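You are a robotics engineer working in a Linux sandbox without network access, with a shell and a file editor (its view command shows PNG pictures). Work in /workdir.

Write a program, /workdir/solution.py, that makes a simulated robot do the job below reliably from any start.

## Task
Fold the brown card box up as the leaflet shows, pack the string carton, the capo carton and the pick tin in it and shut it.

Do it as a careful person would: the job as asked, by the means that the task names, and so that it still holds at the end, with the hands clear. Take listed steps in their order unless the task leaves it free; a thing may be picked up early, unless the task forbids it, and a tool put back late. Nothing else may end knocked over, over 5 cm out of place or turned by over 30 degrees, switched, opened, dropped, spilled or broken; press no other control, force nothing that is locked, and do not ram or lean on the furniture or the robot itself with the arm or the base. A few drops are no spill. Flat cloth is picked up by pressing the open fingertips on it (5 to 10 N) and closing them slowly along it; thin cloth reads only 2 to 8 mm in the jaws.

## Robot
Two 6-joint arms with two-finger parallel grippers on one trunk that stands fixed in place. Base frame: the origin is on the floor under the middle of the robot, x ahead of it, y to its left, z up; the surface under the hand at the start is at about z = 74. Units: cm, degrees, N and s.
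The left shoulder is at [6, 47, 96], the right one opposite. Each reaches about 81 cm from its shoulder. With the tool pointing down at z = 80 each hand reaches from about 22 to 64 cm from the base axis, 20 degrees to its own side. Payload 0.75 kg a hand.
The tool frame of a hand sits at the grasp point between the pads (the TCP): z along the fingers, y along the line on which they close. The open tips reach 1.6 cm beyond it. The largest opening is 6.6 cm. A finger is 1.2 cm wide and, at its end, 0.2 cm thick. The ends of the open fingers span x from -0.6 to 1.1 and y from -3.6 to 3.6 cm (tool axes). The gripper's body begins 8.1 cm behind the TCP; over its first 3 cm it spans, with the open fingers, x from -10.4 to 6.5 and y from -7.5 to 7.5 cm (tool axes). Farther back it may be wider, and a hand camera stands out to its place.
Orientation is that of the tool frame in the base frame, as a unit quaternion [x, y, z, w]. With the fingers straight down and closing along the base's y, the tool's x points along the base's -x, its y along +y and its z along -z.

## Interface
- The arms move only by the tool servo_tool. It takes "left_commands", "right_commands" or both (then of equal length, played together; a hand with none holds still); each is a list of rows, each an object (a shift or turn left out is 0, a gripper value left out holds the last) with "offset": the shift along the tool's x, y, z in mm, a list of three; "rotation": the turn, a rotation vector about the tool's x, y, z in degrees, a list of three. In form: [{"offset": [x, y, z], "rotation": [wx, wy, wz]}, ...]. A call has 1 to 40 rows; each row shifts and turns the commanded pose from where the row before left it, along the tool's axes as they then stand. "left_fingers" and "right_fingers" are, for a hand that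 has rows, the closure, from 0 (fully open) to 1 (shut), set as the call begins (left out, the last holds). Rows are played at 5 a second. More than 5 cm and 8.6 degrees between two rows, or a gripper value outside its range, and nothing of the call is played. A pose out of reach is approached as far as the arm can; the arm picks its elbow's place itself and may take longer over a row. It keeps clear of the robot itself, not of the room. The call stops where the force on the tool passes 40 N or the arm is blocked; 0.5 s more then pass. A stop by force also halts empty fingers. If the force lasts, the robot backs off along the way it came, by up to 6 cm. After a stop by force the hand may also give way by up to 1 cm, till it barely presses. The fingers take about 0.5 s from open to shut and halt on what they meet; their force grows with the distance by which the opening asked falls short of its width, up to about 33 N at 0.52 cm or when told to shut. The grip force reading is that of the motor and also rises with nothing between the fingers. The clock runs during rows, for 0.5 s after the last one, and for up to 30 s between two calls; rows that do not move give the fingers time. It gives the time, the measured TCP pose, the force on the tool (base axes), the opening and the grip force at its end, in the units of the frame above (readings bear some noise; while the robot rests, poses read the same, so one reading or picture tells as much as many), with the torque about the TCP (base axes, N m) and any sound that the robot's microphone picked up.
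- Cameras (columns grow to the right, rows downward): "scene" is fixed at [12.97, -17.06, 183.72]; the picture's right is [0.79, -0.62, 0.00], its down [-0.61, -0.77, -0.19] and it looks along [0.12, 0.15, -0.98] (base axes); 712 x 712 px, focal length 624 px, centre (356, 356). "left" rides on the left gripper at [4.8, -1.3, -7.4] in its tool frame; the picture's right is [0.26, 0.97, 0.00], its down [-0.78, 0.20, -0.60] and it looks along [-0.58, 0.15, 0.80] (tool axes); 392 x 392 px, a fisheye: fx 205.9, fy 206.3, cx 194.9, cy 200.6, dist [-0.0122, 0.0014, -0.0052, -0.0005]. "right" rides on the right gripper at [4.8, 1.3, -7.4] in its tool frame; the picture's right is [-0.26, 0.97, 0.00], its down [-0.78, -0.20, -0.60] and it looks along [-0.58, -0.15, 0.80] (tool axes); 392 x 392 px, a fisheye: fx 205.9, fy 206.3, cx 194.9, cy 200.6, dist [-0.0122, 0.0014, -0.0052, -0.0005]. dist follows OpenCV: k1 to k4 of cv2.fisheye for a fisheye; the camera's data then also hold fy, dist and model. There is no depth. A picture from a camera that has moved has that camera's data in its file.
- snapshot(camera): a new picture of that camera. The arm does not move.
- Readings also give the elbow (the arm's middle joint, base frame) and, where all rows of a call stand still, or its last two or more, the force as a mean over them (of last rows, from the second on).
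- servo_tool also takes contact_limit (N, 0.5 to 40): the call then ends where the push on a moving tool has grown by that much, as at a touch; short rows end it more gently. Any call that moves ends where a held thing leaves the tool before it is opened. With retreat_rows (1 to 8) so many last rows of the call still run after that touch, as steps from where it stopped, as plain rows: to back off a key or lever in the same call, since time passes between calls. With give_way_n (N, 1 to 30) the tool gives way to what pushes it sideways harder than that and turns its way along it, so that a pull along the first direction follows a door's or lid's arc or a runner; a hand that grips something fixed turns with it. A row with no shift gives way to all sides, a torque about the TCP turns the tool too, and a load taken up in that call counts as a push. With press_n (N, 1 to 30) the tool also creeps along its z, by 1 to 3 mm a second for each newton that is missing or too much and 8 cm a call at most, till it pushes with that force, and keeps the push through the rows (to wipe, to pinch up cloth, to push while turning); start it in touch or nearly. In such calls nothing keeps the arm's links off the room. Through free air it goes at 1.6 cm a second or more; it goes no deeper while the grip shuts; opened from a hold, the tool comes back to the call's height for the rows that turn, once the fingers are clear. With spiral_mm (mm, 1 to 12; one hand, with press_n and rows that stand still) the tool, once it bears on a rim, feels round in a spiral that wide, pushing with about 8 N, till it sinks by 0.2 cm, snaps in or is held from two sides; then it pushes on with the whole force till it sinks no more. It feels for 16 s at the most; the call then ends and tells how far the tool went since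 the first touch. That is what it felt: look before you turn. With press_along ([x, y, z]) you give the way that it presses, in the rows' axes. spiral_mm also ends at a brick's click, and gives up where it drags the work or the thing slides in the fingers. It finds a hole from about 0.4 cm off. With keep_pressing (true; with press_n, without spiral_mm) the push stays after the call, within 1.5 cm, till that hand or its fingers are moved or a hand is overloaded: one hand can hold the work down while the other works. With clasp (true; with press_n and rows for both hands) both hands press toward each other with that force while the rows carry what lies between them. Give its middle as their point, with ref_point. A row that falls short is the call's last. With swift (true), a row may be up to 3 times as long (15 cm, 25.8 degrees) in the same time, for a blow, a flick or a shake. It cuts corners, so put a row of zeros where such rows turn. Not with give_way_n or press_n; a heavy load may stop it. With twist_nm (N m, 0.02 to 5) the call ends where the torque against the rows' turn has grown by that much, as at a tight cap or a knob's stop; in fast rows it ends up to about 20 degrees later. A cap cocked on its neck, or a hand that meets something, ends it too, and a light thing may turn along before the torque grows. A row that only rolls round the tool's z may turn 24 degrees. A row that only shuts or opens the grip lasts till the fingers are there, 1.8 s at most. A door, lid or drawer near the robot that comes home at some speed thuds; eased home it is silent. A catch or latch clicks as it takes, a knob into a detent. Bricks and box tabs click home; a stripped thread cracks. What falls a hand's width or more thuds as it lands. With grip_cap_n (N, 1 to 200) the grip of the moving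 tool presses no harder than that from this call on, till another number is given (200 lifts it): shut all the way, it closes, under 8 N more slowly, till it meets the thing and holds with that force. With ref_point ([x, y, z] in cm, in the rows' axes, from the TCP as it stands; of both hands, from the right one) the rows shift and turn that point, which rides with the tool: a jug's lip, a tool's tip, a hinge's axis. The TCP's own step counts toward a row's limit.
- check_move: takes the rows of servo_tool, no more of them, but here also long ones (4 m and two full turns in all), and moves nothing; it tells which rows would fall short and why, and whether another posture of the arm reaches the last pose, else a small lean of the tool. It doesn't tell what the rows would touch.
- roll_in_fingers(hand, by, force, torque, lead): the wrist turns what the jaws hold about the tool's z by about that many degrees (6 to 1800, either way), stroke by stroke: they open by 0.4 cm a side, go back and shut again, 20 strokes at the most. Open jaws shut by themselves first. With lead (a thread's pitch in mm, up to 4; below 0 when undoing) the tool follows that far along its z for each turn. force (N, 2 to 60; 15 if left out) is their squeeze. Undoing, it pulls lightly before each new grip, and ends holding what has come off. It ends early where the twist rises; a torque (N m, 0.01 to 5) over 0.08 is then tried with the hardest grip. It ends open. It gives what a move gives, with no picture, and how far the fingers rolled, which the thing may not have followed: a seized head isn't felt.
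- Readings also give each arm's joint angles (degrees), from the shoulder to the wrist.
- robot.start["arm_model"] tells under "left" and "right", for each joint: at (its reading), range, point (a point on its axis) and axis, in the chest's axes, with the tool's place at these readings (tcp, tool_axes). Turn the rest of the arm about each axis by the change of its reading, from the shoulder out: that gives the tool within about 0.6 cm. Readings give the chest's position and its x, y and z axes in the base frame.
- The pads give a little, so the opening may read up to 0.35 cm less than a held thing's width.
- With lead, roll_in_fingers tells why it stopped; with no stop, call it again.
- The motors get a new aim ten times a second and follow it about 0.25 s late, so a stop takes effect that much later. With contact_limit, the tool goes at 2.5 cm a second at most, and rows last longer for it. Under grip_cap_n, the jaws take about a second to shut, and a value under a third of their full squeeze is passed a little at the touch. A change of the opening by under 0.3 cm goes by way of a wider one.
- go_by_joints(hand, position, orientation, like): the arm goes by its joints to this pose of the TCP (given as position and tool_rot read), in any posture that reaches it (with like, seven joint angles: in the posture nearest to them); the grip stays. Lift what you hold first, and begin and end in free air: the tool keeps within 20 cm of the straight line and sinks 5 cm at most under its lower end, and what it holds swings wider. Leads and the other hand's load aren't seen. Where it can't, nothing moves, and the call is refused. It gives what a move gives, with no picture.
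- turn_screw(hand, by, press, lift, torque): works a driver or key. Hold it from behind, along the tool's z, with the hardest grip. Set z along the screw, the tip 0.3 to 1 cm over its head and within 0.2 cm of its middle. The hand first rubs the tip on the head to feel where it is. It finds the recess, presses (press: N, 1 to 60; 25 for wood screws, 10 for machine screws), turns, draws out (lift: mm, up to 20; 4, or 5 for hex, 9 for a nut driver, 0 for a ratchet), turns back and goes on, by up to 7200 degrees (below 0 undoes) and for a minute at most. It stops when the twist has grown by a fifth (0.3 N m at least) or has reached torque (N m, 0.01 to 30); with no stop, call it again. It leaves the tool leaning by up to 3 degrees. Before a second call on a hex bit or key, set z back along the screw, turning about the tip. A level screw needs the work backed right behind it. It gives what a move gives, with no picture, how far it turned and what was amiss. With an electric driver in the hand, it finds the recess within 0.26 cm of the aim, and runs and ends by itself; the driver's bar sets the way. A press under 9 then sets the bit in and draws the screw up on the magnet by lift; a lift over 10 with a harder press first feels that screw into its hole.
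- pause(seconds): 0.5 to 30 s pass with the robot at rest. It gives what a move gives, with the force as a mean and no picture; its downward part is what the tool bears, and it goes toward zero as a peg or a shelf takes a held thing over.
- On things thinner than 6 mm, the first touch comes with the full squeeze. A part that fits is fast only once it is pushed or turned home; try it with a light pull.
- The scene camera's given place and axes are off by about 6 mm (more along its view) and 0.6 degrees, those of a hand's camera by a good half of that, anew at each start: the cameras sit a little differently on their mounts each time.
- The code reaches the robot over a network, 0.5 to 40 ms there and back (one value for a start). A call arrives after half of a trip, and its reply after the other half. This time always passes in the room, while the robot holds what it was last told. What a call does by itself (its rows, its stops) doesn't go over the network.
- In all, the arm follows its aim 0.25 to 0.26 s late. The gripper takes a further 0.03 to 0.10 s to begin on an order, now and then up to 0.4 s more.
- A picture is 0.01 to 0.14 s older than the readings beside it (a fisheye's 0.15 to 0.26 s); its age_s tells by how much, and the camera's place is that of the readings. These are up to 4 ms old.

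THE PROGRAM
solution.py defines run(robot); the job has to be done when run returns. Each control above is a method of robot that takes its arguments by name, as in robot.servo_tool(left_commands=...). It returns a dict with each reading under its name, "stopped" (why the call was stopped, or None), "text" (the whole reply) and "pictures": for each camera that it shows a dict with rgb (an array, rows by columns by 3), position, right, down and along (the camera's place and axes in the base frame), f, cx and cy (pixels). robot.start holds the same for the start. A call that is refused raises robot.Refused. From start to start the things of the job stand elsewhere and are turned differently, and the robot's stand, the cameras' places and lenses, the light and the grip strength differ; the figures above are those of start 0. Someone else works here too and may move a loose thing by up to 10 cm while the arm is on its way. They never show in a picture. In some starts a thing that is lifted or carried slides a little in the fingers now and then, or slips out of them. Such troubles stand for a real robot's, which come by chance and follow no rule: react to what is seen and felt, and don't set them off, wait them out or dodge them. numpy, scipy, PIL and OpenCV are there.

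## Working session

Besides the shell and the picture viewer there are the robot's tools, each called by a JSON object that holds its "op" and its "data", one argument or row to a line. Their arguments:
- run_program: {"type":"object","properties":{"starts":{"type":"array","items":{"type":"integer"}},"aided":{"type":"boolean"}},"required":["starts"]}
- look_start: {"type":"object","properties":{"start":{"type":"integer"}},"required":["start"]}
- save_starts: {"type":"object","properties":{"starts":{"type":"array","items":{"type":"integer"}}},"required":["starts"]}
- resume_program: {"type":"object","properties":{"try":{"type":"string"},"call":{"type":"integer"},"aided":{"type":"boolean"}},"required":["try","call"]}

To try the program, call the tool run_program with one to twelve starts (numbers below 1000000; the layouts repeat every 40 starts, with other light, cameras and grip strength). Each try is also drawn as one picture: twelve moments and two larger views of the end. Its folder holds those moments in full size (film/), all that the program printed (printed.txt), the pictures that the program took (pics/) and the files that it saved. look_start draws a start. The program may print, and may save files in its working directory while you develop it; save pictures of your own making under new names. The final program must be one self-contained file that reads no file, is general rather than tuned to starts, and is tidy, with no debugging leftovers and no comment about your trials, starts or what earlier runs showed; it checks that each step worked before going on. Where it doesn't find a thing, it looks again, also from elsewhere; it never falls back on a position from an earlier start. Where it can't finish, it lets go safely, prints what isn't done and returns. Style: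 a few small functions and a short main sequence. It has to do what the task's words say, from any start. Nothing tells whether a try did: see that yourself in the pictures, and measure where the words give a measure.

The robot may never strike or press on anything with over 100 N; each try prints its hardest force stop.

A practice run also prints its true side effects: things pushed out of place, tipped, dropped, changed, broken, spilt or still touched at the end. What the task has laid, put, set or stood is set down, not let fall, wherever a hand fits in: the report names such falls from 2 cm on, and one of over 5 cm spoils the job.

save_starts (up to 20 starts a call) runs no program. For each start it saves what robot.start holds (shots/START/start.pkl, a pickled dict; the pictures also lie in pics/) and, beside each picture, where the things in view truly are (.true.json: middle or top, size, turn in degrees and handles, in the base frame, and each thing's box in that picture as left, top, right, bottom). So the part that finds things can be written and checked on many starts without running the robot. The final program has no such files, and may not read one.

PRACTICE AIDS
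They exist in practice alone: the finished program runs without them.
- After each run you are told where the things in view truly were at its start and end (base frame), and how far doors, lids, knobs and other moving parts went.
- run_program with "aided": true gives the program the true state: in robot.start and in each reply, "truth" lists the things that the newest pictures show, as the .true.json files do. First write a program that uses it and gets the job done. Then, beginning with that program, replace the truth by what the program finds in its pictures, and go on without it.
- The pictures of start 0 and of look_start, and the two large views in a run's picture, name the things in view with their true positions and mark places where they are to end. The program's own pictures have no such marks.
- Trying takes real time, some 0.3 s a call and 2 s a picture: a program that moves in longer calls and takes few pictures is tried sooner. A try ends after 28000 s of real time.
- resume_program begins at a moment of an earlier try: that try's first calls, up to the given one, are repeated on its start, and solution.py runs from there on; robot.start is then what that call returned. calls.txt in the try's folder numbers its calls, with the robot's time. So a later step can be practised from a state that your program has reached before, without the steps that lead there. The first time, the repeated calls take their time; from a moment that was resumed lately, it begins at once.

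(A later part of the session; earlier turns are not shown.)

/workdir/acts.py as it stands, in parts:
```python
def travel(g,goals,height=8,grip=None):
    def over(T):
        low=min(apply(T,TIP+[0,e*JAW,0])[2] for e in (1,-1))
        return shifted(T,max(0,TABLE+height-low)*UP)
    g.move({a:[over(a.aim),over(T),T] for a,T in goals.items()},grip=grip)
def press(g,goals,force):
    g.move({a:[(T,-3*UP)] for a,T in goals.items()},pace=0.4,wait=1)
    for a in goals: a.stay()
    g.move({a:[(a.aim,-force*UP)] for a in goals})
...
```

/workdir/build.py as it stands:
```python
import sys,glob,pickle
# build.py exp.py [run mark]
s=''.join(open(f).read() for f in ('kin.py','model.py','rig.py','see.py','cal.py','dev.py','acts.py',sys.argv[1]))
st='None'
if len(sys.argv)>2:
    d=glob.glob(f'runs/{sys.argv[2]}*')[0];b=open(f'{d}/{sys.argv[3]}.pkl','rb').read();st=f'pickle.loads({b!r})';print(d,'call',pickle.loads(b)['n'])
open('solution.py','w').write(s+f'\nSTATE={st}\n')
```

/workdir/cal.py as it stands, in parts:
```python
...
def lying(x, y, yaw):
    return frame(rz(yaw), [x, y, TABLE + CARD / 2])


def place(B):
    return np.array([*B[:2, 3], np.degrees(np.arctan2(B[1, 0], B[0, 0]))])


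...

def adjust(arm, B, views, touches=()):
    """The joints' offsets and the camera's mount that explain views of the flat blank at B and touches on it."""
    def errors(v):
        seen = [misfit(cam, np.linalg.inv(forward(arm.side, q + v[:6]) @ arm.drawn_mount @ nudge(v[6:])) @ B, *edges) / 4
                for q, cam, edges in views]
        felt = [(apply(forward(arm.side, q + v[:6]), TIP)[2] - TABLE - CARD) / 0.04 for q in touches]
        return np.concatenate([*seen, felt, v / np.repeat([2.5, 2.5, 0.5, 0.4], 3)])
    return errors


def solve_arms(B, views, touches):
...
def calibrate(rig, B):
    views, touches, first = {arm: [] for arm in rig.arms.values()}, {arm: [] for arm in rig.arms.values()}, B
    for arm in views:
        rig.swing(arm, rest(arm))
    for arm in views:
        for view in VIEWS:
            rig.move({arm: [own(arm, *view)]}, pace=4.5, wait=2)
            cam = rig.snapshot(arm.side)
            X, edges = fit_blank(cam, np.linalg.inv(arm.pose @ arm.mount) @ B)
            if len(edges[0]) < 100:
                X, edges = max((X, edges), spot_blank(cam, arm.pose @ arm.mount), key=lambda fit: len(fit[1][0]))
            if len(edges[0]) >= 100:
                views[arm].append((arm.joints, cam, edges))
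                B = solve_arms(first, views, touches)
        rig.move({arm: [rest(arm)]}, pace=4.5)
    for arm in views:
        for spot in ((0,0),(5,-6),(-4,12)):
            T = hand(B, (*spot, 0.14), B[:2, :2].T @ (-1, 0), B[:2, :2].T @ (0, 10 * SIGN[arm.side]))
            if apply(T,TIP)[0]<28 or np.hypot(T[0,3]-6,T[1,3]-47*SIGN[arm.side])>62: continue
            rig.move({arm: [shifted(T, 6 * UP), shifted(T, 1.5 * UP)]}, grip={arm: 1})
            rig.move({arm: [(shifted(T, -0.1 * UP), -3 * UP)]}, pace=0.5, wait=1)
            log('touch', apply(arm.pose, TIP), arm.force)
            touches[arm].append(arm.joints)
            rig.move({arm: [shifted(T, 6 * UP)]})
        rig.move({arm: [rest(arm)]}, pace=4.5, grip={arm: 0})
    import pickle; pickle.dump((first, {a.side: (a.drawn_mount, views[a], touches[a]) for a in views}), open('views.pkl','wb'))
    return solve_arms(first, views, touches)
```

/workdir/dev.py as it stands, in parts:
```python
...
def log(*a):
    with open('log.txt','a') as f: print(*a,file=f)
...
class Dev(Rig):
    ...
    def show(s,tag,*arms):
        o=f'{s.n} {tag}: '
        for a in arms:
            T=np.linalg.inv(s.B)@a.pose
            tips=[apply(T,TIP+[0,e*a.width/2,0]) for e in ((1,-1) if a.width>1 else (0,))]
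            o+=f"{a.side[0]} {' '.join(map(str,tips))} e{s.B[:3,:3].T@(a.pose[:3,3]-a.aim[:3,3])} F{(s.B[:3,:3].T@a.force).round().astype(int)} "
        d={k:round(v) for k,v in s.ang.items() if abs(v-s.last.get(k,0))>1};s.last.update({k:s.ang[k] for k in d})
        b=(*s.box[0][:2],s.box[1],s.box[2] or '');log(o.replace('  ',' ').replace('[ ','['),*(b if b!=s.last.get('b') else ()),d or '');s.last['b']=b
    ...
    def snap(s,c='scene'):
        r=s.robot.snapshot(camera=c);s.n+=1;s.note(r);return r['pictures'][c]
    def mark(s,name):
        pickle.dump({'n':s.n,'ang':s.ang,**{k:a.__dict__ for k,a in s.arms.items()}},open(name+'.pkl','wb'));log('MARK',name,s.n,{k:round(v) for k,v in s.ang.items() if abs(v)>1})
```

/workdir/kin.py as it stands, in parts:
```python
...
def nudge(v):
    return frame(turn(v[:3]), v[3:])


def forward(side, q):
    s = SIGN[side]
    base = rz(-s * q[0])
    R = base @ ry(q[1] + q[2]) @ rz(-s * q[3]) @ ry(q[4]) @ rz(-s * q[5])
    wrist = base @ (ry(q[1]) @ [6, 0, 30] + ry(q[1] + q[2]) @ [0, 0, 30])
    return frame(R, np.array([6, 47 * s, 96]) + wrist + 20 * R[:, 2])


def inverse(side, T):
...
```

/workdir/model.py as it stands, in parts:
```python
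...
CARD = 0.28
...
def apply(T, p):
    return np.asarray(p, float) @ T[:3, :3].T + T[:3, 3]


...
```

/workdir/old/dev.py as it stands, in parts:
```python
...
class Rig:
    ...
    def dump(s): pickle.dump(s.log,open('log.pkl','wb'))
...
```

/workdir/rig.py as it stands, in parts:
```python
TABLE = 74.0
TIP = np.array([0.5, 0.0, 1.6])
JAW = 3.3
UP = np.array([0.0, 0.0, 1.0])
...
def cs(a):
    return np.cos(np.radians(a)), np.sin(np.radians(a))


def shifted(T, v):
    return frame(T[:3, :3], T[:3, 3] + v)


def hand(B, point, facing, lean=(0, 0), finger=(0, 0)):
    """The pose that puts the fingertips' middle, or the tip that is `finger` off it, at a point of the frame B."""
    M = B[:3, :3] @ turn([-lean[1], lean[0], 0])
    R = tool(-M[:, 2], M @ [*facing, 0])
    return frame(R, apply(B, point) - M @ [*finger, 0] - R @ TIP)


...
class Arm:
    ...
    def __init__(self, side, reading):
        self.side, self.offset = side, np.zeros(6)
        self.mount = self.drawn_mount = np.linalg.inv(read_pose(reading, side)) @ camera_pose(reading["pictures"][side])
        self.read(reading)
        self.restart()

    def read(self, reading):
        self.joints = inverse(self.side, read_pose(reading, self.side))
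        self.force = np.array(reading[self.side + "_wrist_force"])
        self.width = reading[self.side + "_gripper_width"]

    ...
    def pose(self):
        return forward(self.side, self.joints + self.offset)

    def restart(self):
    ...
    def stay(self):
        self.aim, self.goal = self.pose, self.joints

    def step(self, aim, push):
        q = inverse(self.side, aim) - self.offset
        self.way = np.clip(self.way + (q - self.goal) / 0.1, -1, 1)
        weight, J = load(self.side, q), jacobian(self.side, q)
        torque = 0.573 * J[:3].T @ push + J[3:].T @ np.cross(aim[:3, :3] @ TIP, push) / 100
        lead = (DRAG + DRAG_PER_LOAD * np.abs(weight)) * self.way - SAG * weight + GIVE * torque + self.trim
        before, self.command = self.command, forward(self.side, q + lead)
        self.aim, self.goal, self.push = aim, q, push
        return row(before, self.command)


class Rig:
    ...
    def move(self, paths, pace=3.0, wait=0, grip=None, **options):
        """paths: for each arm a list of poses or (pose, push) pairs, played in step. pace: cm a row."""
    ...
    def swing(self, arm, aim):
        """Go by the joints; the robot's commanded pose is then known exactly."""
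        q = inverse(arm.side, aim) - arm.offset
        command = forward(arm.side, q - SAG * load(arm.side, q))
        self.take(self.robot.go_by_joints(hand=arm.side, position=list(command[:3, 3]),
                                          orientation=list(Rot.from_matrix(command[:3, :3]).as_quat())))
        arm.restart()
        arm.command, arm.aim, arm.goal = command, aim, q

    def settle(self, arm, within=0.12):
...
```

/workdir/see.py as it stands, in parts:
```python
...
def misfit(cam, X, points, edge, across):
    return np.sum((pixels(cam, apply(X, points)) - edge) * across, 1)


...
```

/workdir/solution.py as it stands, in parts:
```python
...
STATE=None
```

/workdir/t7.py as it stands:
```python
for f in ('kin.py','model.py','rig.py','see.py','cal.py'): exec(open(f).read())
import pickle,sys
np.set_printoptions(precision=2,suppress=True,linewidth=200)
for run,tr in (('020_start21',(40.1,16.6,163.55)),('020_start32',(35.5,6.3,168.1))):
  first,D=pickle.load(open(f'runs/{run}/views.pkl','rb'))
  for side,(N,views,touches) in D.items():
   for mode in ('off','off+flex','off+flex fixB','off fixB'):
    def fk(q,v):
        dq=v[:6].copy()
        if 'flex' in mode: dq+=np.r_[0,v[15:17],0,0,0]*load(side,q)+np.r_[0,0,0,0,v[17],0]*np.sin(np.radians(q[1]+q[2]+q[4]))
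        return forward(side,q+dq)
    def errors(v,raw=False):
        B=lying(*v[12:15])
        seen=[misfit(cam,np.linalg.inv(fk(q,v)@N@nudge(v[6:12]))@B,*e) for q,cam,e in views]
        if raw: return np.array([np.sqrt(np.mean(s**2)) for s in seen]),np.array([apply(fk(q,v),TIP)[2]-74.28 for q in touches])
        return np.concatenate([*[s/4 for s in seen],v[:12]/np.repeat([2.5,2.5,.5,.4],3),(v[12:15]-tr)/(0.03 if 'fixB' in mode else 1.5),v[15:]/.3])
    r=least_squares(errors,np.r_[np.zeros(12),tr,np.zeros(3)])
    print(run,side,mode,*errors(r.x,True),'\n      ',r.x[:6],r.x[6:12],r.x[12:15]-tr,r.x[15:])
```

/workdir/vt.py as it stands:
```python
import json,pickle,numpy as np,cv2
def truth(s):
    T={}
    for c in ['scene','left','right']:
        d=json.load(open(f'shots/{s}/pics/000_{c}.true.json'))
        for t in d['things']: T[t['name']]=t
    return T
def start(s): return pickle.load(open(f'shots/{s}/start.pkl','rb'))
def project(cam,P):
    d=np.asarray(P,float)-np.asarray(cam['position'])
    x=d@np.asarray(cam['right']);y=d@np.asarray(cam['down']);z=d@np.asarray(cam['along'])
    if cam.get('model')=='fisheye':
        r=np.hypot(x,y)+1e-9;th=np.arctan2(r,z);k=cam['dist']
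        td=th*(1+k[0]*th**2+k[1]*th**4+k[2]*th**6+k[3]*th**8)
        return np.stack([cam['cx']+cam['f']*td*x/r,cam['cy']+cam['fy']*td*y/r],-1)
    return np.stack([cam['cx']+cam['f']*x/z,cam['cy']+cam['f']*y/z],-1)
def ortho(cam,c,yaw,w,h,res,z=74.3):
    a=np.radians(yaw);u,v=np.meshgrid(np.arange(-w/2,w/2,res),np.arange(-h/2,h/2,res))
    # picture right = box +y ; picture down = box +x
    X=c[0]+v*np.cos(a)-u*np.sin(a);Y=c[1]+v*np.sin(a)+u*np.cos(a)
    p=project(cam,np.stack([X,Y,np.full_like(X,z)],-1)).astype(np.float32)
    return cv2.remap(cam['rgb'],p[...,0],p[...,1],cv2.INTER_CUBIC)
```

```bash
cd /workdir && for d in $(ls -d runs/* | tail -2); do echo $d; cat $d/log.txt | cut -c1-200; done; python3 t7.py
```

```text
runs/020_start21
touch [40.6  16.6  74.31] [-2.9  2.9 14.9]
touch [37.44 23.64 74.29] [-3.6  2.3 12.5]
touch [40.74  3.41 74.31] [-5.1  5.8  9.7]
touch [40.9   3.96 74.3 ] [0.2 0.1 8.7]
B [ 40.55  16.44 163.66] true [ 40.2   16.7  163.96] [ 0.28  0.04 -0.   -0.68 -1.66 -0.6 ] [ 0.2   0.41 -0.48 -0.96 -0.92  2.75] 98.2
MARK cal 50 {}
runs/020_start32
touch [34.98  6.13 74.21] [-4.8  7.5 11.8]
touch [31.61 12.96 74.23] [-2.5  2.7  8.4]
touch [36.46 -6.49 74.19] [-8.  12.6  9.8]
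touch [35.16  6.09 74.35] [-0.4 -1.2  7.4]
touch [36.59 -6.74 74.32] [-5.9 -8.1 11.4]
B [ 35.14   6.03 167.91] true [ 35.5   6.3 168.3] [ 0.5  -0.1   0.34 -0.53 -0.22  0.53] [-0.48 -0.18  0.36  0.38  1.52  0.81] 103.8
MARK cal 53 {}
020_start21 left off [0.44 0.38 0.33 0.36 0.32 0.32 0.35 0.36] [ 0.01 -0.    0.01] 
       [ 0.35  0.01  0.04 -0.7  -1.65 -0.62] [-0.11 -0.19 -0.07 -0.25  0.15 -0.1 ] [ 0.41 -0.16  0.01] [0. 0. 0.]
020_start21 left off+flex [0.44 0.38 0.33 0.37 0.31 0.31 0.35 0.35] [ 0.01 -0.02  0.01] 
       [ 0.34  0.15 -0.1  -0.7  -1.64 -0.64] [-0.11 -0.19 -0.07 -0.25  0.15 -0.11] [ 0.44 -0.18 -0.  ] [-0.01  0.02  0.01]
020_start21 left off+flex fixB [0.42 0.37 0.36 0.34 0.44 0.45 0.47 0.45] [0.11 0.13 0.04] 
       [ 0.53 -1.01  0.9  -0.63 -1.7  -0.49] [-0.07 -0.18 -0.07 -0.24  0.11 -0.07] [ 0.01 -0.01 -0.  ] [ 0.07 -0.04 -0.15]
020_start21 left off fixB [0.48 0.41 0.48 0.49 0.4  0.53 0.53 0.6 ] [0.07 0.05 0.07] 
       [ 0.47 -0.25  0.42 -0.56 -1.49 -0.56] [-0.1  -0.22 -0.1  -0.22  0.12 -0.11] [ 0.02 -0.02  0.  ] [0. 0. 0.]
020_start21 right off [0.39 0.29 0.29 0.34 0.29 0.33 0.33 0.34] [0.03] 
       [ 0.31  0.36 -0.42 -0.98 -0.88  2.72] [-0.09  0.07  0.21 -0.14 -0.2   0.46] [ 0.28 -0.14  0.28] [0. 0. 0.]
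020_start21 right off+flex [0.4  0.29 0.29 0.34 0.3  0.32 0.33 0.34] [0.] 
       [ 0.33  0.27 -0.27 -0.97 -0.9   2.77] [-0.1   0.06  0.21 -0.13 -0.2   0.45] [ 0.25 -0.16  0.25] [ 0.01 -0.02 -0.08]
020_start21 right off+flex fixB [0.53 0.36 0.36 0.41 0.52 0.35 0.47 0.44] [-0.04] 
       [ 0.55  0.06  0.39 -0.77 -1.07  3.04] [-0.04 -0.    0.16 -0.05 -0.14  0.45] [ 0.01 -0.01  0.02] [ 0.02 -0.13 -0.31]
020_start21 right off fixB [0.5  0.4  0.34 0.5  0.6  0.36 0.65 0.51] [0.14] 
       [ 0.47  0.05  0.01 -0.7  -1.03  2.92] [ 0.01  0.01  0.16 -0.06 -0.21  0.55] [ 0.01 -0.01  0.02] [0. 0. 0.]
020_start32 left off [0.57 0.35 0.39 0.39 0.38 0.35 0.4  0.4 ] [-0.08 -0.05 -0.1 ] 
       [ 0.12  0.01  0.28 -0.55 -0.21  0.47] [-0.05 -0.04 -0.05  0.02 -0.22 -0.29] [-0.08 -0.04  0.12] [0. 0. 0.]
020_start32 left off+flex [0.53 0.33 0.39 0.4  0.41 0.34 0.39 0.43] [-0.    0.03 -0.05] 
       [ 0.11 -0.19  0.15 -0.56 -0.23  0.45] [-0.04 -0.03 -0.05  0.02 -0.25 -0.26] [-0.1  -0.    0.11] [0.01 0.08 0.02]
020_start32 left off+flex fixB [0.53 0.34 0.42 0.4  0.38 0.36 0.42 0.42] [ 0.    0.03 -0.03] 
       [ 0.08  0.02 -0.18 -0.61 -0.17  0.35] [-0.05 -0.06 -0.07  0.05 -0.25 -0.25] [-0. -0.  0.] [-0.01  0.12  0.11]
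020_start32 left off fixB [0.57 0.38 0.42 0.37 0.37 0.39 0.5  0.4 ] [-0.11 -0.08 -0.14] 
       [ 0.11  0.11  0.14 -0.63 -0.16  0.4 ] [-0.07 -0.06 -0.07  0.05 -0.21 -0.32] [-0.   -0.    0.01] [0. 0. 0.]
020_start32 right off [0.35 0.31 0.37 0.34 0.31 0.32 0.32 0.51] [0.08 0.05] 
       [-0.42 -0.29  0.45  0.36  1.57  0.8 ] [-0.18  0.11  0.13 -0.03  0.06 -0.97] [-0.45 -0.31 -0.11] [0. 0. 0.]
020_start32 right off+flex [0.36 0.31 0.37 0.34 0.31 0.31 0.32 0.5 ] [0.08 0.04] 
       [-0.42 -0.15  0.32  0.35  1.59  0.79] [-0.18  0.12  0.14 -0.03  0.07 -0.98] [-0.43 -0.29 -0.1 ] [-0.01  0.02  0.  ]
020_start32 right off+flex fixB [0.4  0.35 0.36 0.52 0.37 0.39 0.52 0.52] [-0.02 -0.16] 
       [-0.52  1.28 -0.83  0.26  1.74  0.64] [-0.19  0.12  0.13 -0.02  0.2  -1.07] [-0.01 -0.01 -0.  ] [-0.09  0.02  0.14]
020_start32 right off fixB [0.35 0.35 0.39 0.74 0.32 0.47 0.69 0.72] [-0.12 -0.12] 
       [-0.48  0.34 -0.42  0.2   1.57  0.73] [-0.11  0.    0.03  0.07  0.2  -1.02] [-0.02 -0.02 -0.01] [0. 0. 0.]
```

```bash
cd /workdir && python3 - <<'EOF'
s=open('rig.py').read()
s=s.replace("self.side, self.offset = side, np.zeros(6)","self.side, self.offset, self.shift = side, np.zeros(6), np.zeros(3)")
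s=s.replace("""        return forward(self.side, self.joints + self.offset)
""","""        return self.true_pose(self.joints)

    def true_pose(self, q):
        return shifted(forward(self.side, q + self.offset), self.shift)

    def joints_for(self, T):
        return inverse(self.side, shifted(T, -self.shift)) - self.offset
""")
s=s.replace("q = inverse(self.side, aim) - self.offset","q = self.joints_for(aim)")
s=s.replace("q = inverse(arm.side, aim) - arm.offset","q = arm.joints_for(aim)")
open('rig.py','w').write(s)
s=open('cal.py').read()
a=s.index('def adjust(');b=s.index('VIEWS =')
s=s[:a]+'''def solve_arms(B, views, touches, trust=1.0):
    """Fits each arm's joint offsets, shoulder and camera mount, and the blank's place, to views of it and touches on it."""
    def errors(v):
        out = [(v[:3] - place(B)) / trust]
        for arm, w in zip(views, v[3:].reshape(-1, 15)):
            arm.offset, arm.shift, arm.mount = w[:6], w[6:9], arm.drawn_mount @ nudge(w[9:])
            out += [misfit(cam, np.linalg.inv(arm.true_pose(q) @ arm.mount) @ lying(*v[:3]), *edges) / 4 for q, cam, edges in views[arm]]
            out += [[(apply(arm.true_pose(q), TIP)[2] - TABLE - CARD) / 0.04 for q in touches[arm]], w / np.repeat([2.5, 2.5, 0.3, 0.5, 0.5], 3)]
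        return np.concatenate(out)
    best = least_squares(errors, np.r_[place(B), np.zeros(15 * len(views))]).x
    errors(best)
    for arm in views:
        arm.aim = arm.true_pose(arm.goal)
    return lying(*best[:3])


'''+s[b:]
s=s.replace("    return solve_arms(first, views, touches)","    return solve_arms(first, views, touches, TRUST)")
s=s.replace("    import pickle; pickle.dump((first, {a.side: (a.drawn_mount, views[a], touches[a]) for a in views}), open('views.pkl','wb'))\n","")
s+="\n\nTRUST = 1.0\n"
open('cal.py','w').write(s)
EOF
cat > e13.py <<'EOF'
TRUST=0.01
def run(robot):
    g=Dev(robot,STATE);L,R=g.L,g.R
    B=calibrate(g,g.B)
    log('B',place(B),'true',place(g.B),g.reading['t'])
    for a in (L,R): log(a.offset,a.shift)
    g.mark('cal')
EOF
python3 build.py e13.py
```

```text
(no output)
```

{"op": "run_program", "data": {
  "starts": [32],
  "aided": true
}}

```text
start 32: the program ran to its end; ended at 103 s after 53 calls; force stops 0; side effects: none; picture: runs/021_start32/film.png
truly, at the start (base frame, cm): brown card box middle [35.5, 6.3, 74.1], turned 168.0 degrees; string carton middle [36.6, -40.9, 74.8], turned -72.0 degrees; brown card box inside top [35.5, 6.1, 74.3], turned 168.0 degrees; capo carton middle [50.9, -27.3, 74.8], turned -43.0 degrees; pick tin middle [30.6, 34.7, 74.8], turned -61.0 degrees; brown card box front wall middle [37.8, 17.4, 74.1], turned to -0.0 degrees (shut 90.0, open 0.0); brown card box right side middle [23.5, 8.8, 74.1], turned to 0.0 degrees (shut 90.0, open 0.0); brown card box wall top middle [38.4, 20.3, 74.1], turned to -0.0 degrees (shut 90.0, open 0.0); brown card box right front ear middle [25.8, 19.8, 74.1], turned to -0.0 degrees (shut 90.0, open 0.0); brown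 card box back wall middle [33.2, -4.8, 74.1], turned to -0.0 degrees (shut 90.0, open 0.0); brown card box left side middle [47.6, 3.8, 74.1], turned to 0.0 degrees (shut 90.0, open 0.0); brown card box inner wall middle [39.0, 23.2, 74.1], turned to -0.0 degrees (shut 90.0, open 0.0); brown card box lid middle [31.0, -15.4, 74.1], turned to 0.0 degrees (shut 90.0, open 0.0); brown card box left front ear middle [49.8, 14.8, 74.1], turned to -0.0 degrees (shut 90.0, open 0.0); brown card box right lid wing middle [19.9, -13.5, 74.1], turned to 0.0 degrees (shut 90.0, open 0.0); brown card box right back ear middle [21.2, -2.3, 74.1], turned to 0.0 degrees (shut 90.0, open 0.0)
truly, at the end (base frame, cm): brown card box middle [35.6, 6.2, 74.2], turned 168.0 degrees; string carton middle [36.6, -40.9, 74.8], turned -72.0 degrees; brown card box inside top [35.5, 6.0, 74.3], turned 168.0 degrees; capo carton middle [50.9, -27.3, 74.8], turned -43.0 degrees; pick tin middle [30.6, 34.7, 74.8], turned -61.0 degrees; brown card box lid flap middle [28.9, -25.6, 74.1], turned to -0.0 degrees (shut 90.0, open 0.0); brown card box right front ear middle [25.8, 19.7, 74.2], turned to 0.0 degrees (shut 90.0, open 0.0); brown card box inner wall middle [39.1, 23.1, 74.2], turned to -0.0 degrees (shut 90.0, open 0.0); brown card box wall top middle [38.5, 20.2, 74.2], turned to -0.0 degrees (shut 90.0, open 0.0); brown card box lid middle [31.0, -15.5, 74.1], turned to 0.0 degrees (shut 90.0, open 0.0); brown card box front wall middle [37.9, 17.3, 74.2], turned to 0.0 degrees (shut 90.0, open 0.0); brown card box left lid wing middle [42.0, -18.1, 74.2], turned to 0.0 degrees (shut 90.0, open 0.0); brown card box right lid wing middle [20.0, -13.5, 74.2], turned to 0.0 degrees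 (shut 90.0, open 0.0); brown card box right side middle [23.5, 8.7, 74.2], turned to 0.0 degrees (shut 90.0, open 0.0); brown card box back wall middle [33.2, -4.9, 74.2], turned to -0.0 degrees (shut 90.0, open 0.0); brown card box left front ear middle [49.9, 14.7, 74.2], turned to 0.0 degrees (shut 90.0, open 0.0)
truly, parts that move: brown card box front wall turns from 90 (shut) to 0 (open) degrees: -0 at the start, -0 to -0 on the way, 0 at the end; brown card box right side turns from 90 (shut) to 0 (open) degrees: 0 at the start, 0 to 0 on the way, 0 at the end; brown card box wall top turns from 90 (shut) to 0 (open) degrees: -0 at the start, -0 to -0 on the way, -0 at the end; brown card box right front ear turns from 90 (shut) to 0 (open) degrees: -0 at the start, -0 to -0 on the way, 0 at the end; brown card box back wall turns from 90 (shut) to 0 (open) degrees: -0 at the start, -0 to -0 on the way, -0 at the end; brown card box left side turns from 90 (shut) to 0 (open) degrees: 0 at the start, 0 to 0 on the way, 0 at the end; brown card box inner wall turns from 90 (shut) to 0 (open) degrees: -0 at the start, -0 to -0 on the way, -0 at the end; brown card box lid turns from 90 (shut) to 0 (open) degrees: 0 at the start, 0 to 0 on the way, 0 at the end
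```

```bash
cd /workdir && ./L
```

```text
touch [35.04  5.98 74.24] [-3.8  5.6 10.2]
touch [31.49 12.96 74.25] [ 0.4  0.4 12.1]
touch [36.41 -6.4  74.23] [-6.1 11.1 11. ]
touch [35.14  6.08 74.31] [-0.9 -2.3  9.3]
touch [36.64 -6.61 74.31] [-2.6 -3.7 12.3]
B [ 35.5   6.3 168.3] true [ 35.6   6.2 168.3] 103.5
[ 0.23 -0.06  0.34 -0.63 -0.34  0.69] [0.07 0.11 0.04]
[-0.15 -0.11  0.24  0.27  1.61  0.83] [0.62 0.14 0.01]
MARK cal 53 {}
```

```bash
cd /workdir
python3 - <<'EOF'
from vt import *
S=start(32)
m=S['arm_model']['left']
print(m.keys() if isinstance(m,dict) else type(m))
for j in m['joints']: print(j)
for s in range(40):
    T=truth(s);o=''
    for k,v in T.items():
        if 'box' not in k or k=='brown card box': o+=f" {k[:6]} {v.get('centre',[0,0])[0]:.0f},{v.get('centre',[0,0])[1]:.0f},{v.get('yaw',0):.0f}"
    print(s,o)
EOF
```

```text
dict_keys(['at', 'range', 'point', 'axis', 'slides', 'tcp', 'tool_axes'])Traceback (most recent call last):
  File "<stdin>", line 5, in <module>
KeyError: 'joints'
```

```bash
cd /workdir && python3 - <<'EOF'
from vt import *
S=start(32)
m=S['arm_model']['left']
print(m['range'])
for s in range(40):
    T=truth(s);o=''
    for k,v in T.items():
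        if 'box' not in k or k=='brown card box': o+=f" {k[:4]} {v.get('centre',[0,0])[0]:.0f},{v.get('centre',[0,0])[1]:.0f},{v.get('yaw',0):.0f}"
    print(s,o)
EOF
```

```text
[[-175.0, 175.0], [-104.0, 70.0], [0.0, 0.0], [2.0, 178.0], [-175.0, 175.0], [-105.0, 126.0], [-175.0, 175.0]]
0  brow 39,9,173 stri 43,-36,113 capo 39,-47,-163 pick 27,33,-159
1  brow 42,3,157 stri 35,-42,155 capo 63,-30,-77 pick 44,36,-19
2  brow 44,-2,-170 stri 67,-39,163 capo 38,-46,-89 pick 48,29,5
3  brow 44,6,160 stri 38,-42,-175 capo 56,-35,-117 pick 35,37,98
4  brow 42,8,169 stri 51,-34,-110 capo 67,-21,-67 pick 33,36,122
5  brow 34,4,158 stri 34,-38,-65 capo 48,-43,-146 pick 25,46,103
6  brow 32,-3,163 stri 37,-53,-68 capo 46,-34,-98 pick 26,22,95
7  brow 36,4,170 stri 35,-40,84 capo 53,-31,44 pick 37,47,-154
8  brow 30,13,-164 stri 48,-28,-93 capo 59,-16,81 pick 31,44,113
9  brow 39,4,165 stri 39,-42,120 capo 51,-30,107 pick 46,32,162
10  brow 34,17,179 stri 38,-41,-39 capo 45,-22,28 pick 25,45,32
11  brow 42,5,179 stri 41,-38,-4 capo 53,-52,-153 pick 37,37,78
12  brow 31,1,-145 stri 29,-37,-26 capo 45,-50,178 pick 32,29,-16
13  brow 34,1,178 stri 34,-49,157 capo 60,-41,-138 pick 40,28,102 leaf 61,-5,-93
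14  brow 36,-6,-12 stri 46,-42,-5 capo 45,-32,171 pick 24,38,167
15  brow 31,12,175 stri 31,-48,170 capo 42,-28,50 pick 34,46,54
16  brow 45,5,168 stri 37,-42,23 capo 52,-40,154 pick 48,36,-82
17  brow 33,-3,166 stri 30,-47,-138 capo 50,-31,-31 pick 29,29,-76
18  brow 28,2,-177 stri 27,-51,-141 capo 48,-31,41 pick 36,32,112
19  brow 31,19,-171 stri 36,-24,55 capo 50,-24,177 pick 40,52,9 leaf 61,8,-94
20  brow 44,-0,174 stri 28,-39,154 capo 45,-47,-65 pick 44,38,-92
21  brow 40,17,164 stri 38,-33,-96 capo 52,-17,-3 pick 42,44,119
22  brow 36,-4,143 stri 40,-42,-69 capo 55,-22,167 pick 36,33,-113
23  brow 46,8,155 stri 53,-42,162 capo 54,-24,53 pick 70,40,73
24  brow 42,11,163 stri 46,-46,69 capo 25,-45,77 pick 36,43,127
25  brow 34,3,-3 stri 33,-28,-39 capo 52,-24,-113 pick 30,44,123
26  brow 30,-6,-156 stri 23,-53,131 capo 29,-43,178 pick 36,20,-72
27  brow 48,10,146 stri 52,-26,-103 capo 52,-37,-44 pick 42,40,-3
28  brow 38,9,143 stri 46,-31,-127 capo 51,-20,-134 pick 40,38,106
29  brow 38,22,163 stri 54,-20,-81 capo 52,-8,165 pick 54,45,-24
30  brow 32,2,174 stri 30,-41,41 capo 46,-42,105 pick 25,31,-95 leaf 65,-12,-88
31  brow 37,19,-161 stri 37,-28,122 capo 56,-34,-76 pick 48,48,33
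32  brow 36,6,168 stri 37,-41,-72 capo 51,-27,-43 pick 31,35,-61
33  brow 43,6,142 stri 42,-32,144 capo 33,-40,-98 pick 51,42,-78
34  brow 46,1,158 stri 45,-37,16 capo 38,-52,73 pick 36,36,34
35  brow 32,-0,-180 stri 32,-48,-94 capo 52,-35,79 pick 48,25,96
36  brow 32,3,-166 stri 60,-33,167 capo 42,-39,48 pick 32,32,147
37  brow 41,8,-177 stri 31,-30,-60 capo 47,-39,175 pick 56,34,-53
38  brow 43,-4,160 stri 36,-46,26 capo 61,-34,-148 pick 56,42,-23
39  brow 37,0,-161 stri 24,-56,-105 capo 36,-48,103 pick 27,27,-103
```

```bash
cd /workdir && cat > acts2.py <<'EOF'

def closure(width): return float(np.clip(1 - width / 6.6, 0, 1))
def pinch(g,arm,name,hinge,out,facing,inset,roll,flat,hold,widths=(),cap=14,cap2=7,P=20):
    B=g.B;out=np.array(out,float);anchor=np.array(hinge)-inset*out;lean=2.5 if flat else 0
    T=hand(B,(*anchor,0.14),facing,lean*out,-JAW*out)
    g.move({arm:[shifted(T,0.8*UP)]},grip={arm:0},pace=1.5);g.settle(arm)
    press(g,{arm:T},12);g.show('press',arm)
    g.move({arm:[(arm.aim,arm.push)]},grip={arm:1},grip_cap_n=cap if flat else cap2,wait=4);g.show(f'shut w{arm.width} f{g.reading[arm.side+"_finger_force"]}',arm)
    g.move({arm:[(arm.aim,-P*UP)]},grip={arm:1},grip_cap_n=cap2,wait=1);g.show(f'ease w{arm.width} f{g.reading[arm.side+"_finger_force"]}',arm)
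    arm.stay();half=arm.width/2
    foot=apply(np.linalg.inv(B)@arm.pose,TIP)-[*(half*out),0];foot[2]+=half*np.sin(np.radians(lean))
    for a in (6,15,30,roll):
        g.move({arm:[(hand(B,foot,facing,-a*out,-half*out),-P*UP)]},pace=0.8);g.show(f'roll {a} w{arm.width}',arm)
        half=arm.width/2
    for w in widths:
        half=w/2
        g.move({arm:[(hand(B,foot,facing,-a*out,-half*out),-14*UP)]},grip={arm:closure(w)},grip_cap_n=12,wait=2);g.show(f'close {w} w{arm.width}',arm)
    g.move({arm:[(arm.aim,arm.push)]},wait=int(hold*5));g.show('held',arm)
    g.move({arm:[hand(B,foot+[0,0,0.8],facing,-a*out,-half*out)]},pace=1)
    g.move({arm:[hand(B,foot+[0,0,0.8],facing,-a*out,-JAW*out)]},pace=2,grip={arm:0},grip_cap_n=200);g.show('open',arm)
    g.move({arm:[hand(B,foot+[*(0.3*out),0.8],facing,-b*out,-JAW*out) for b in (a/2,0)]},pace=1.5);g.show('back',arm)
EOF
sed -i "s/'acts.py',/'acts.py','acts2.py',/" build.py
cat > e14.py <<'EOF'
def run(robot):
    g=Dev(robot,STATE);L,R=g.L,g.R;g.snap()
    travel(g,{L:hand(g.B,(-12,-5,2),(0,-1))},grip={L:0})
    pinch(g,L,'side-',(-9.65,-5),(-1,0),(0,-1),0.85,45,True,5);g.snap()
    g.mark('p1')
    a=g.ang['side-'];log('rest',a)
    pinch(g,L,'side-',(-9.65,-5),(-1,0),(0,-1),6.2-5.35*cs(a)[0],45,False,5);g.snap()
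    g.mark('p2')
EOF
python3 build.py e14.py 021 cal
```

```text
runs/021_start32 call 53
```

{"op": "resume_program", "data": {
  "try": "021_start32",
  "call": 53,
  "aided": true
}}

```text
start 32: the program ran to its end; ended at 168 s after 36 calls; force stops 0; side effects: none; picture: runs/022_start32/film.png
truly, at the start (base frame, cm): brown card box middle [35.5, 6.3, 74.1], turned 168.0 degrees; string carton middle [36.6, -40.9, 74.8], turned -72.0 degrees; brown card box inside top [35.5, 6.1, 74.3], turned 168.0 degrees; capo carton middle [50.9, -27.3, 74.8], turned -43.0 degrees; pick tin middle [30.6, 34.7, 74.8], turned -61.0 degrees; brown card box front wall middle [37.8, 17.4, 74.1], turned to -0.0 degrees (shut 90.0, open 0.0); brown card box right side middle [23.5, 8.8, 74.1], turned to 0.0 degrees (shut 90.0, open 0.0); brown card box wall top middle [38.4, 20.3, 74.1], turned to -0.0 degrees (shut 90.0, open 0.0); brown card box right front ear middle [25.8, 19.8, 74.1], turned to -0.0 degrees (shut 90.0, open 0.0); brown card box back wall middle [33.2, -4.8, 74.1], turned to -0.0 degrees (shut 90.0, open 0.0); brown card box left side middle [47.6, 3.8, 74.1], turned to 0.0 degrees (shut 90.0, open 0.0); brown card box inner wall middle [39.0, 23.2, 74.1], turned to -0.0 degrees (shut 90.0, open 0.0); brown card box lid middle [31.0, -15.4, 74.1], turned to 0.0 degrees (shut 90.0, open 0.0); brown card box left front ear middle [49.8, 14.8, 74.1], turned to -0.0 degrees (shut 90.0, open 0.0); brown card box right lid wing middle [19.9, -13.5, 74.1], turned to 0.0 degrees (shut 90.0, open 0.0); brown card box right back ear middle [21.2, -2.3, 74.1], turned to 0.0 degrees (shut 90.0, open 0.0)
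truly, at the end (base frame, cm): brown card box middle [35.1, 6.6, 74.2], turned 170.0 degrees; string carton middle [36.6, -40.9, 74.8], turned -72.0 degrees; brown card box inside top [35.1, 6.4, 74.3], turned 170.0 degrees; capo carton middle [50.9, -27.3, 74.8], turned -43.0 degrees; pick tin middle [30.6, 34.7, 74.8], turned -61.0 degrees; brown card box left side middle [47.0, 4.5, 75.3], turned to 26.0 degrees (shut 90.0, open 0.0); brown card box left front ear middle [49.0, 15.6, 75.3], turned to 0.0 degrees (shut 90.0, open 0.0); brown card box front wall middle [37.1, 17.8, 74.2], turned to 0.0 degrees (shut 90.0, open 0.0); brown card box left back ear middle [45.0, -6.6, 75.3], turned to 0.0 degrees (shut 90.0, open 0.0); brown card box wall top middle [37.7, 20.7, 74.2], turned to -0.0 degrees (shut 90.0, open 0.0); brown card box inner wall middle [38.2, 23.6, 74.2], turned to -0.0 degrees (shut 90.0, open 0.0); brown card box back wall middle [33.1, -4.5, 74.2], turned to -0.0 degrees (shut 90.0, open 0.0); brown card box lid flap middle [29.4, -25.3, 74.2], turned to 0.0 degrees (shut 90.0, open 0.0); brown card box right side middle [23.0, 8.8, 74.2], turned to 0.0 degrees (shut 90.0, open 0.0); brown card box right front ear middle [25.0, 19.9, 74.2], turned to 0.0 degrees (shut 90.0, open 0.0); brown card box left lid wing middle [42.2, -17.5, 74.2], turned to 0.1 degrees (shut 90.0, open 0.0)
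truly, parts that move: brown card box front wall turns from 90 (shut) to 0 (open) degrees: -0 at the start, -0 to -0 on the way, 0 at the end; brown card box right side turns from 90 (shut) to 0 (open) degrees: 0 at the start, 0 to 0 on the way, 0 at the end; brown card box wall top turns from 90 (shut) to 0 (open) degrees: -0 at the start, -0 to -0 on the way, -0 at the end; brown card box right front ear turns from 90 (shut) to 0 (open) degrees: -0 at the start, -0 to -0 on the way, 0 at the end; brown card box back wall turns from 90 (shut) to 0 (open) degrees: -0 at the start, -0 to 0.2 on the way, -0 at the end; brown card box left side turns from 90 (shut) to 0 (open) degrees: 0 at the start, 0 to 52.4 on the way, 26 at the end; brown card box inner wall turns from 90 (shut) to 0 (open) degrees: -0 at the start, -0 to -0 on the way, -0 at the end; brown card box lid turns from 90 (shut) to 0 (open) degrees: 0 at the start, 0 to 0 on the way, 0 at the end
```

```bash
cd /workdir && ./L
```

```text
61 press: l [-15.26 -5.13 -0.18] [-8.81 -5.11 0.09] e[-0.01 -0.01 -0.01] F[-10  5 17]  35.5 6.3 168.0  
62 shut w5.97 f12.0: l [-14.83 -5.29 -0.18] [-8.87 -5.24 0.08] e[0.03 -0.02 -0.01] F[-5 3 17]  35.6 6.2 168.0  
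63 ease w5.97 f7.7: l [-14.84 -5.3  -0.19] [-8.88 -5.25 0.07] e[0.02 -0.03 -0.02] F[9 -4 24]  
64 roll 6 w5.95: l [-14.78 -5.27  0.7 ] [-8.85 -5.23 0.12] e[0.04 -0.05 0.03] F[-9 6 15]  {'side-': 9}
65 roll 15 w5.91: l [-14.54 -5.27  1.64] [-8.81 -5.23 0.16] e[0.08 -0.04 0.06] F[-9 5 14]  {'side-': 20}
66 roll 30 w3.8: l [-12.1  -5.21  1.98] [-8.77 -5.18 0.16] e[0.89 0.01 -0.46] F[1 1 16]  35.7 6.2 168.0  {'side-': 4}
67 roll 45 w0.02: l [-8.72 -5.22 0.13] e[0.97 -0.1 -1.26] F[-3 3 16]  36.1 6.3 168.0  
68 held: l [-8.74 -5.18 0.12] e[0.98 -0.11 -1.27] F[0 2 15]  
70 open: l [-13.27 -5.11  5.67] [-8.59 -5.11 1.01] e[0.17 -0.23 0.14] F[1 0 -4]  35.8 6.5 168.0  
71 back: l [-15.62 -5.15  1.03] [-9.02 -5.12 1.01] e[0.06 -0.26 0.15] F[12 -7 2]  
MARK p1 72 {'side-': 4}
rest 3.6
78 press: l [-15.22 -5.19  0.05] [-8.64 -5.18 0.08] e[-0.  -0.  -0.02] F[6 -4 19]  
79 shut w6.27 f5.7: l [-14.91 -5.3  0.02] [-8.64 -5.3  0.08] e[0.13 -0.02 -0.04] F[-4 2 19]  35.8 6.4 168.0  
80 ease w6.27 f5.4: l [-14.92 -5.3  -0. ] [-8.65 -5.3  0.06] e[0.12 -0.02 -0.06] F[-9 4 28]  
81 roll 6 w6.22: l [-14.8  -5.31  0.75] [-8.62 -5.3  0.12] e[0.05 -0.01 0.08] F[-8 4 17]  {'side-': 12}
82 roll 15 w6.18: l [-14.56 -5.32  1.7 ] [-8.59 -5.31 0.14] e[0.07 -0.02 0.09] F[-6 2 18]  {'side-': 22}
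83 roll 30 w5.85: l [-13.74 -5.34  3.12] [-8.67 -5.26 0.2 ] e[0.11 0.  0.09] F[-3 1 18]  {'side-': 39}
84 roll 45 w5.27: l [-12.83 -5.21  3.96] [-9.1 -5.15 0.23] e[-0.2 -0.04 0. ] F[-10  4 14]  35.8 6.5 169.0  {'side-': 52}
85 held: l [-12.89 -5.26  3.87] [-9.18 -5.23 0.18] e[-0.17 -0.09 -0.06] F[-5 1 15]  35.7 6.5 169.0  {'side-': 51}
  ! 86 stopped in row 4 (left hand): the held thing left the tool; the commanded pose is now the measured one
87 open: l [-14.04 -5.12  5.36] [-9.35 -5.22 0.73] e[0.13 -0.2 -0.11] F[1 0 -5]  35.1 6.6 170.0  {'side-': 26}
88 back: l [-16.51 -5.02  0.7 ] [-9.92 -5.18 0.67] e[-0.11 -0.15 -0.15] F[12 -6 3]  
MARK p2 89 {'side-': 26}
```

```bash
cd /workdir && python3 - <<'EOF'
s=open('acts2.py').read()
a=s.index("    g.move({arm:[hand(B,foot+[0,0,0.8],facing,-a*out,-half*out)]},pace=1)")
s=s[:a]+'''    g.move({arm:[(arm.aim,-5*UP)]},grip={arm:closure(arm.width+0.4)},grip_cap_n=200);g.show(f'relax w{arm.width}',arm)
    g.move({arm:[hand(B,foot+[0,0,0.8],facing,-a*out,-half*out)]},pace=1)
    g.move({arm:[hand(B,foot+[0,0,1.0],facing,-a*out,-JAW*out)]},pace=2,grip={arm:closure(arm.width+1.5)});g.show('open',arm)
    g.move({arm:[hand(B,foot+[*(0.3*out),0.8],facing,-b*out,-JAW*out) for b in (a/2,0)]},pace=1.5,grip={arm:0});g.show('back',arm)
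'''
s=s.replace("grip={arm:1},grip_cap_n=cap if flat","grip={arm:closure(least)},grip_cap_n=cap if flat").replace("grip={arm:1},grip_cap_n=cap2","grip={arm:closure(least)},grip_cap_n=cap2").replace("P=20):","P=20,least=4.5):")
open('acts2.py','w').write(s)
EOF
cat > e14.py <<'EOF'
def run(robot):
    g=Dev(robot,STATE);L,R=g.L,g.R;g.snap()
    a=g.ang['side-'];log('rest',a)
    pinch(g,L,'side-',(-9.65,-5),(-1,0),(0,-1),6.1-5.35*cs(a)[0],45,False,5);g.snap()
    g.mark('p3')
    a=g.ang['side-'];log('rest',a)
    pinch(g,L,'side-',(-9.65,-5),(-1,0),(0,-1),6.1-5.35*cs(a)[0],42,False,7,widths=(3.5,2.5,1.5,0.8));g.snap()
    g.mark('p4')
EOF
python3 build.py e14.py 022 p2
```

```text
runs/022_start32 call 89
```

{"op": "resume_program", "data": {
  "try": "022_start32",
  "call": 89,
  "aided": true
}}

```text
start 32: the program ran to its end; ended at 238 s after 41 calls; force stops 0; side effects: order box left side is still touched; picture: runs/023_start32/film.png
truly, at the start (base frame, cm): brown card box middle [35.5, 6.3, 74.1], turned 168.0 degrees; string carton middle [36.6, -40.9, 74.8], turned -72.0 degrees; brown card box inside top [35.5, 6.1, 74.3], turned 168.0 degrees; capo carton middle [50.9, -27.3, 74.8], turned -43.0 degrees; pick tin middle [30.6, 34.7, 74.8], turned -61.0 degrees; brown card box front wall middle [37.8, 17.4, 74.1], turned to -0.0 degrees (shut 90.0, open 0.0); brown card box right side middle [23.5, 8.8, 74.1], turned to 0.0 degrees (shut 90.0, open 0.0); brown card box wall top middle [38.4, 20.3, 74.1], turned to -0.0 degrees (shut 90.0, open 0.0); brown card box right front ear middle [25.8, 19.8, 74.1], turned to -0.0 degrees (shut 90.0, open 0.0); brown card box back wall middle [33.2, -4.8, 74.1], turned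 to -0.0 degrees (shut 90.0, open 0.0); brown card box left side middle [47.6, 3.8, 74.1], turned to 0.0 degrees (shut 90.0, open 0.0); brown card box inner wall middle [39.0, 23.2, 74.1], turned to -0.0 degrees (shut 90.0, open 0.0); brown card box lid middle [31.0, -15.4, 74.1], turned to 0.0 degrees (shut 90.0, open 0.0); brown card box left front ear middle [49.8, 14.8, 74.1], turned to -0.0 degrees (shut 90.0, open 0.0); brown card box right lid wing middle [19.9, -13.5, 74.1], turned to 0.0 degrees (shut 90.0, open 0.0); brown card box right back ear middle [21.2, -2.3, 74.1], turned to 0.0 degrees (shut 90.0, open 0.0)
truly, at the end (base frame, cm): brown card box middle [34.3, 6.5, 74.1], turned 172.0 degrees; string carton middle [36.6, -40.9, 74.8], turned -72.0 degrees; brown card box inside top [34.3, 6.3, 74.3], turned 172.0 degrees; capo carton middle [50.9, -27.3, 74.8], turned -43.0 degrees; pick tin middle [30.6, 34.7, 74.8], turned -61.0 degrees; brown card box left side middle [46.2, 4.8, 75.4], turned to 29.1 degrees (shut 90.0, open 0.0); brown card box left front ear middle [47.8, 15.9, 75.4], turned to 0.0 degrees (shut 90.0, open 0.0); brown card box left back ear middle [44.5, -6.4, 75.4], turned to 0.0 degrees (shut 90.0, open 0.0); brown card box front wall middle [36.0, 17.7, 74.2], turned to 0.0 degrees (shut 90.0, open 0.0); brown card box wall top middle [36.4, 20.7, 74.2], turned to -0.0 degrees (shut 90.0, open 0.0); brown card box inner wall middle [36.9, 23.6, 74.2], turned to -0.0 degrees (shut 90.0, open 0.0); brown card box back wall middle [32.7, -4.7, 74.1], turned to 0.0 degrees (shut 90.0, open 0.0); brown card box lid flap middle [29.6, -25.6, 74.1], turned to -0.0 degrees (shut 90.0, open 0.0); brown card box left lid wing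 middle [42.2, -17.4, 74.2], turned to 0.2 degrees (shut 90.0, open 0.0); brown card box right side middle [22.2, 8.3, 74.2], turned to 0.1 degrees (shut 90.0, open 0.0); brown card box right front ear middle [23.8, 19.5, 74.2], turned to 0.1 degrees (shut 90.0, open 0.0)
truly, parts that move: brown card box front wall turns from 90 (shut) to 0 (open) degrees: -0 at the start, -0 to 0.2 on the way, 0 at the end; brown card box right side turns from 90 (shut) to 0 (open) degrees: 0 at the start, 0 to 0.1 on the way, 0.1 at the end; brown card box wall top turns from 90 (shut) to 0 (open) degrees: -0 at the start, -0 to -0 on the way, -0 at the end; brown card box right front ear turns from 90 (shut) to 0 (open) degrees: -0 at the start, -0 to 0.1 on the way, 0.1 at the end; brown card box back wall turns from 90 (shut) to 0 (open) degrees: -0 at the start, -0 to -0 on the way, 0 at the end; brown card box left side turns from 90 (shut) to 0 (open) degrees: 0 at the start, 0 to 62.7 on the way, 29.1 at the end; brown card box inner wall turns from 90 (shut) to 0 (open) degrees: -0 at the start, -0 to -0 on the way, -0 at the end; brown card box lid turns from 90 (shut) to 0 (open) degrees: 0 at the start, 0 to 0 on the way, 0 at the end
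```

```bash
cd /workdir && ./L
```

```text
rest 10.0
96 press: l [-15.32 -5.18  0.09] [-8.78 -5.14 0.09] e[0.04 -0.02 -0.01] F[-1 1 15]  36.5 6.5 168.0  {'side-': 10}
97 shut w6.03 f5.3: l [-14.84 -5.16  0.03] [-8.81 -5.13 0.09] e[0.25 -0.01 -0.04] F[-3 3 19]  
98 ease w6.05 f5.7: l [-14.86 -5.16  0.03] [-8.81 -5.14 0.07] e[0.24 -0.01 -0.05] F[-2 2 26]  
99 roll 6 w6.0: l [-14.75 -5.18  0.7 ] [-8.78 -5.15 0.11] e[0.04 -0.02 0.04] F[-8 5 16]  {'side-': 17}
100 roll 15 w5.93: l [-14.5  -5.18  1.63] [-8.76 -5.15 0.13] e[0.07 -0.01 0.06] F[-6 4 16]  {'side-': 28}
101 roll 30 w5.64: l [-13.69 -5.2  3.01] [-8.79 -5.16 0.22] e[0.13 -0.03 0.09] F[-6 4 15]  {'side-': 45}
102 roll 45 w4.92: l [-13.  -5.24  3.7 ] [-9.49 -5.27 0.25] e[0.02 -0.25 -0.06] F[-7 4 12]  36.1 6.6 169.0  {'side-': 54}
103 held: l [-13.03 -5.19  3.65] [-9.51 -5.22 0.21] e[0.11 -0.27 -0.1 ] F[-5 2 13]  36.0 6.7 169.0  
104 relax w5.24: l [-13.24 -5.16  3.93] [-9.52 -5.24 0.24] e[0.03 -0.32 0.04] F[-5 3 0]  {'side-': 27}
106 open: l [-14.32 -5.06  5.58] [-9.63 -5.15 0.94] e[-0.12 -0.22 -0.12] F[1 0 -4]  35.9 6.7 169.0  
107 back: l [-16.48 -4.82  0.88] [-9.88 -4.94 0.88] e[-0.05 -0.02 0.03] F[6 -4 2]  
MARK p3 108 {'side-': 27}
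rest 27.3
114 press: l [-15.16 -4.74  0.12] [-8.56 -4.8  0.08] e[-0.02 0.02 -0.04] F[6 -6 19]  
115 shut w5.57 f5.9: l [-14.21 -4.71  0.03] [-8.65 -4.77 0.07] e[0.27 0.13 -0.09] F[12 -7 19]  36.0 6.6 169.0  
116 ease w5.57 f5.8: l [-14.14 -4.68  0.05] [-8.57 -4.75 0.05] e[0.25 0.13 -0.09] F[-3 2 29]  36.1 6.6 169.0  
117 roll 6 w5.44: l [-13.97 -4.72  0.67] [-8.56 -4.74 0.11] e[0.08 -0.01 0.05] F[-6 2 18]  {'side-': 36}
118 roll 15 w5.27: l [-13.66 -4.72  1.48] [-8.56 -4.74 0.15] e[0.08 -0.01 0.06] F[-5 3 18]  {'side-': 47}
119 roll 30 w4.71: l [-13.03 -4.74  2.53] [-8.94 -4.72 0.19] e[0.08 -0.04 -0. ] F[-3 2 18]  35.9 6.6 169.0  {'side-': 63}
120 roll 42 w4.92: l [-13.25 -4.82  3.53] [-9.59 -4.86 0.25] e[-0.12 -0.2  0.27] F[-5 1 14]  35.2 6.6 170.0  {'side-': 48}
121 close 3.5 w4.93: l [-13.28 -4.74  3.55] [-9.64 -4.8  0.23] e[-0.56 -0.19 0.66] F[-3 1 20]  
122 close 2.5 w4.93: l [-13.24 -4.74  3.58] [-9.63 -4.79 0.22] e[-0.9 -0.17 1. ] F[-4 1 23]  
123 close 1.5 w4.93: l [-13.19 -4.74  3.61] [-9.62 -4.8  0.22] e[-1.23 -0.16 1.34] F[-8 5 23]  {'side-': 50}
124 close 0.8 w4.93: l [-13.17 -4.74  3.63] [-9.61 -4.8  0.21] e[-1.47 -0.15 1.57] F[-9 4 23]  
125 held: l [-13.09 -4.8  3.62] [-9.53 -4.84 0.21] e[-1.42 -0.15 1.57] F[-8 1 25]  
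126 relax w4.93: l [-13.08 -4.76  3.59] [-9.51 -4.83 0.18] e[-1.27 -0.18 1.54] F[-7 2 15]  35.1 6.6 170.0  {'side-': 35}
128 open: l [-15.59 -4.07  5.77] [-10.71 -4.3  1.35] e[-0.04 0.36 0.3 ] F[1 -2 -3]  34.2 6.5 172.0  
129 back: l [-17.33 -4.2  0.79] [-10.75 -4.55  0.75] e[0.12 0.13 -0.08] F[14 -8 2]  34.3 6.5 172.0  {'side-': 29}
MARK p4 130 {'side-': 29}
```

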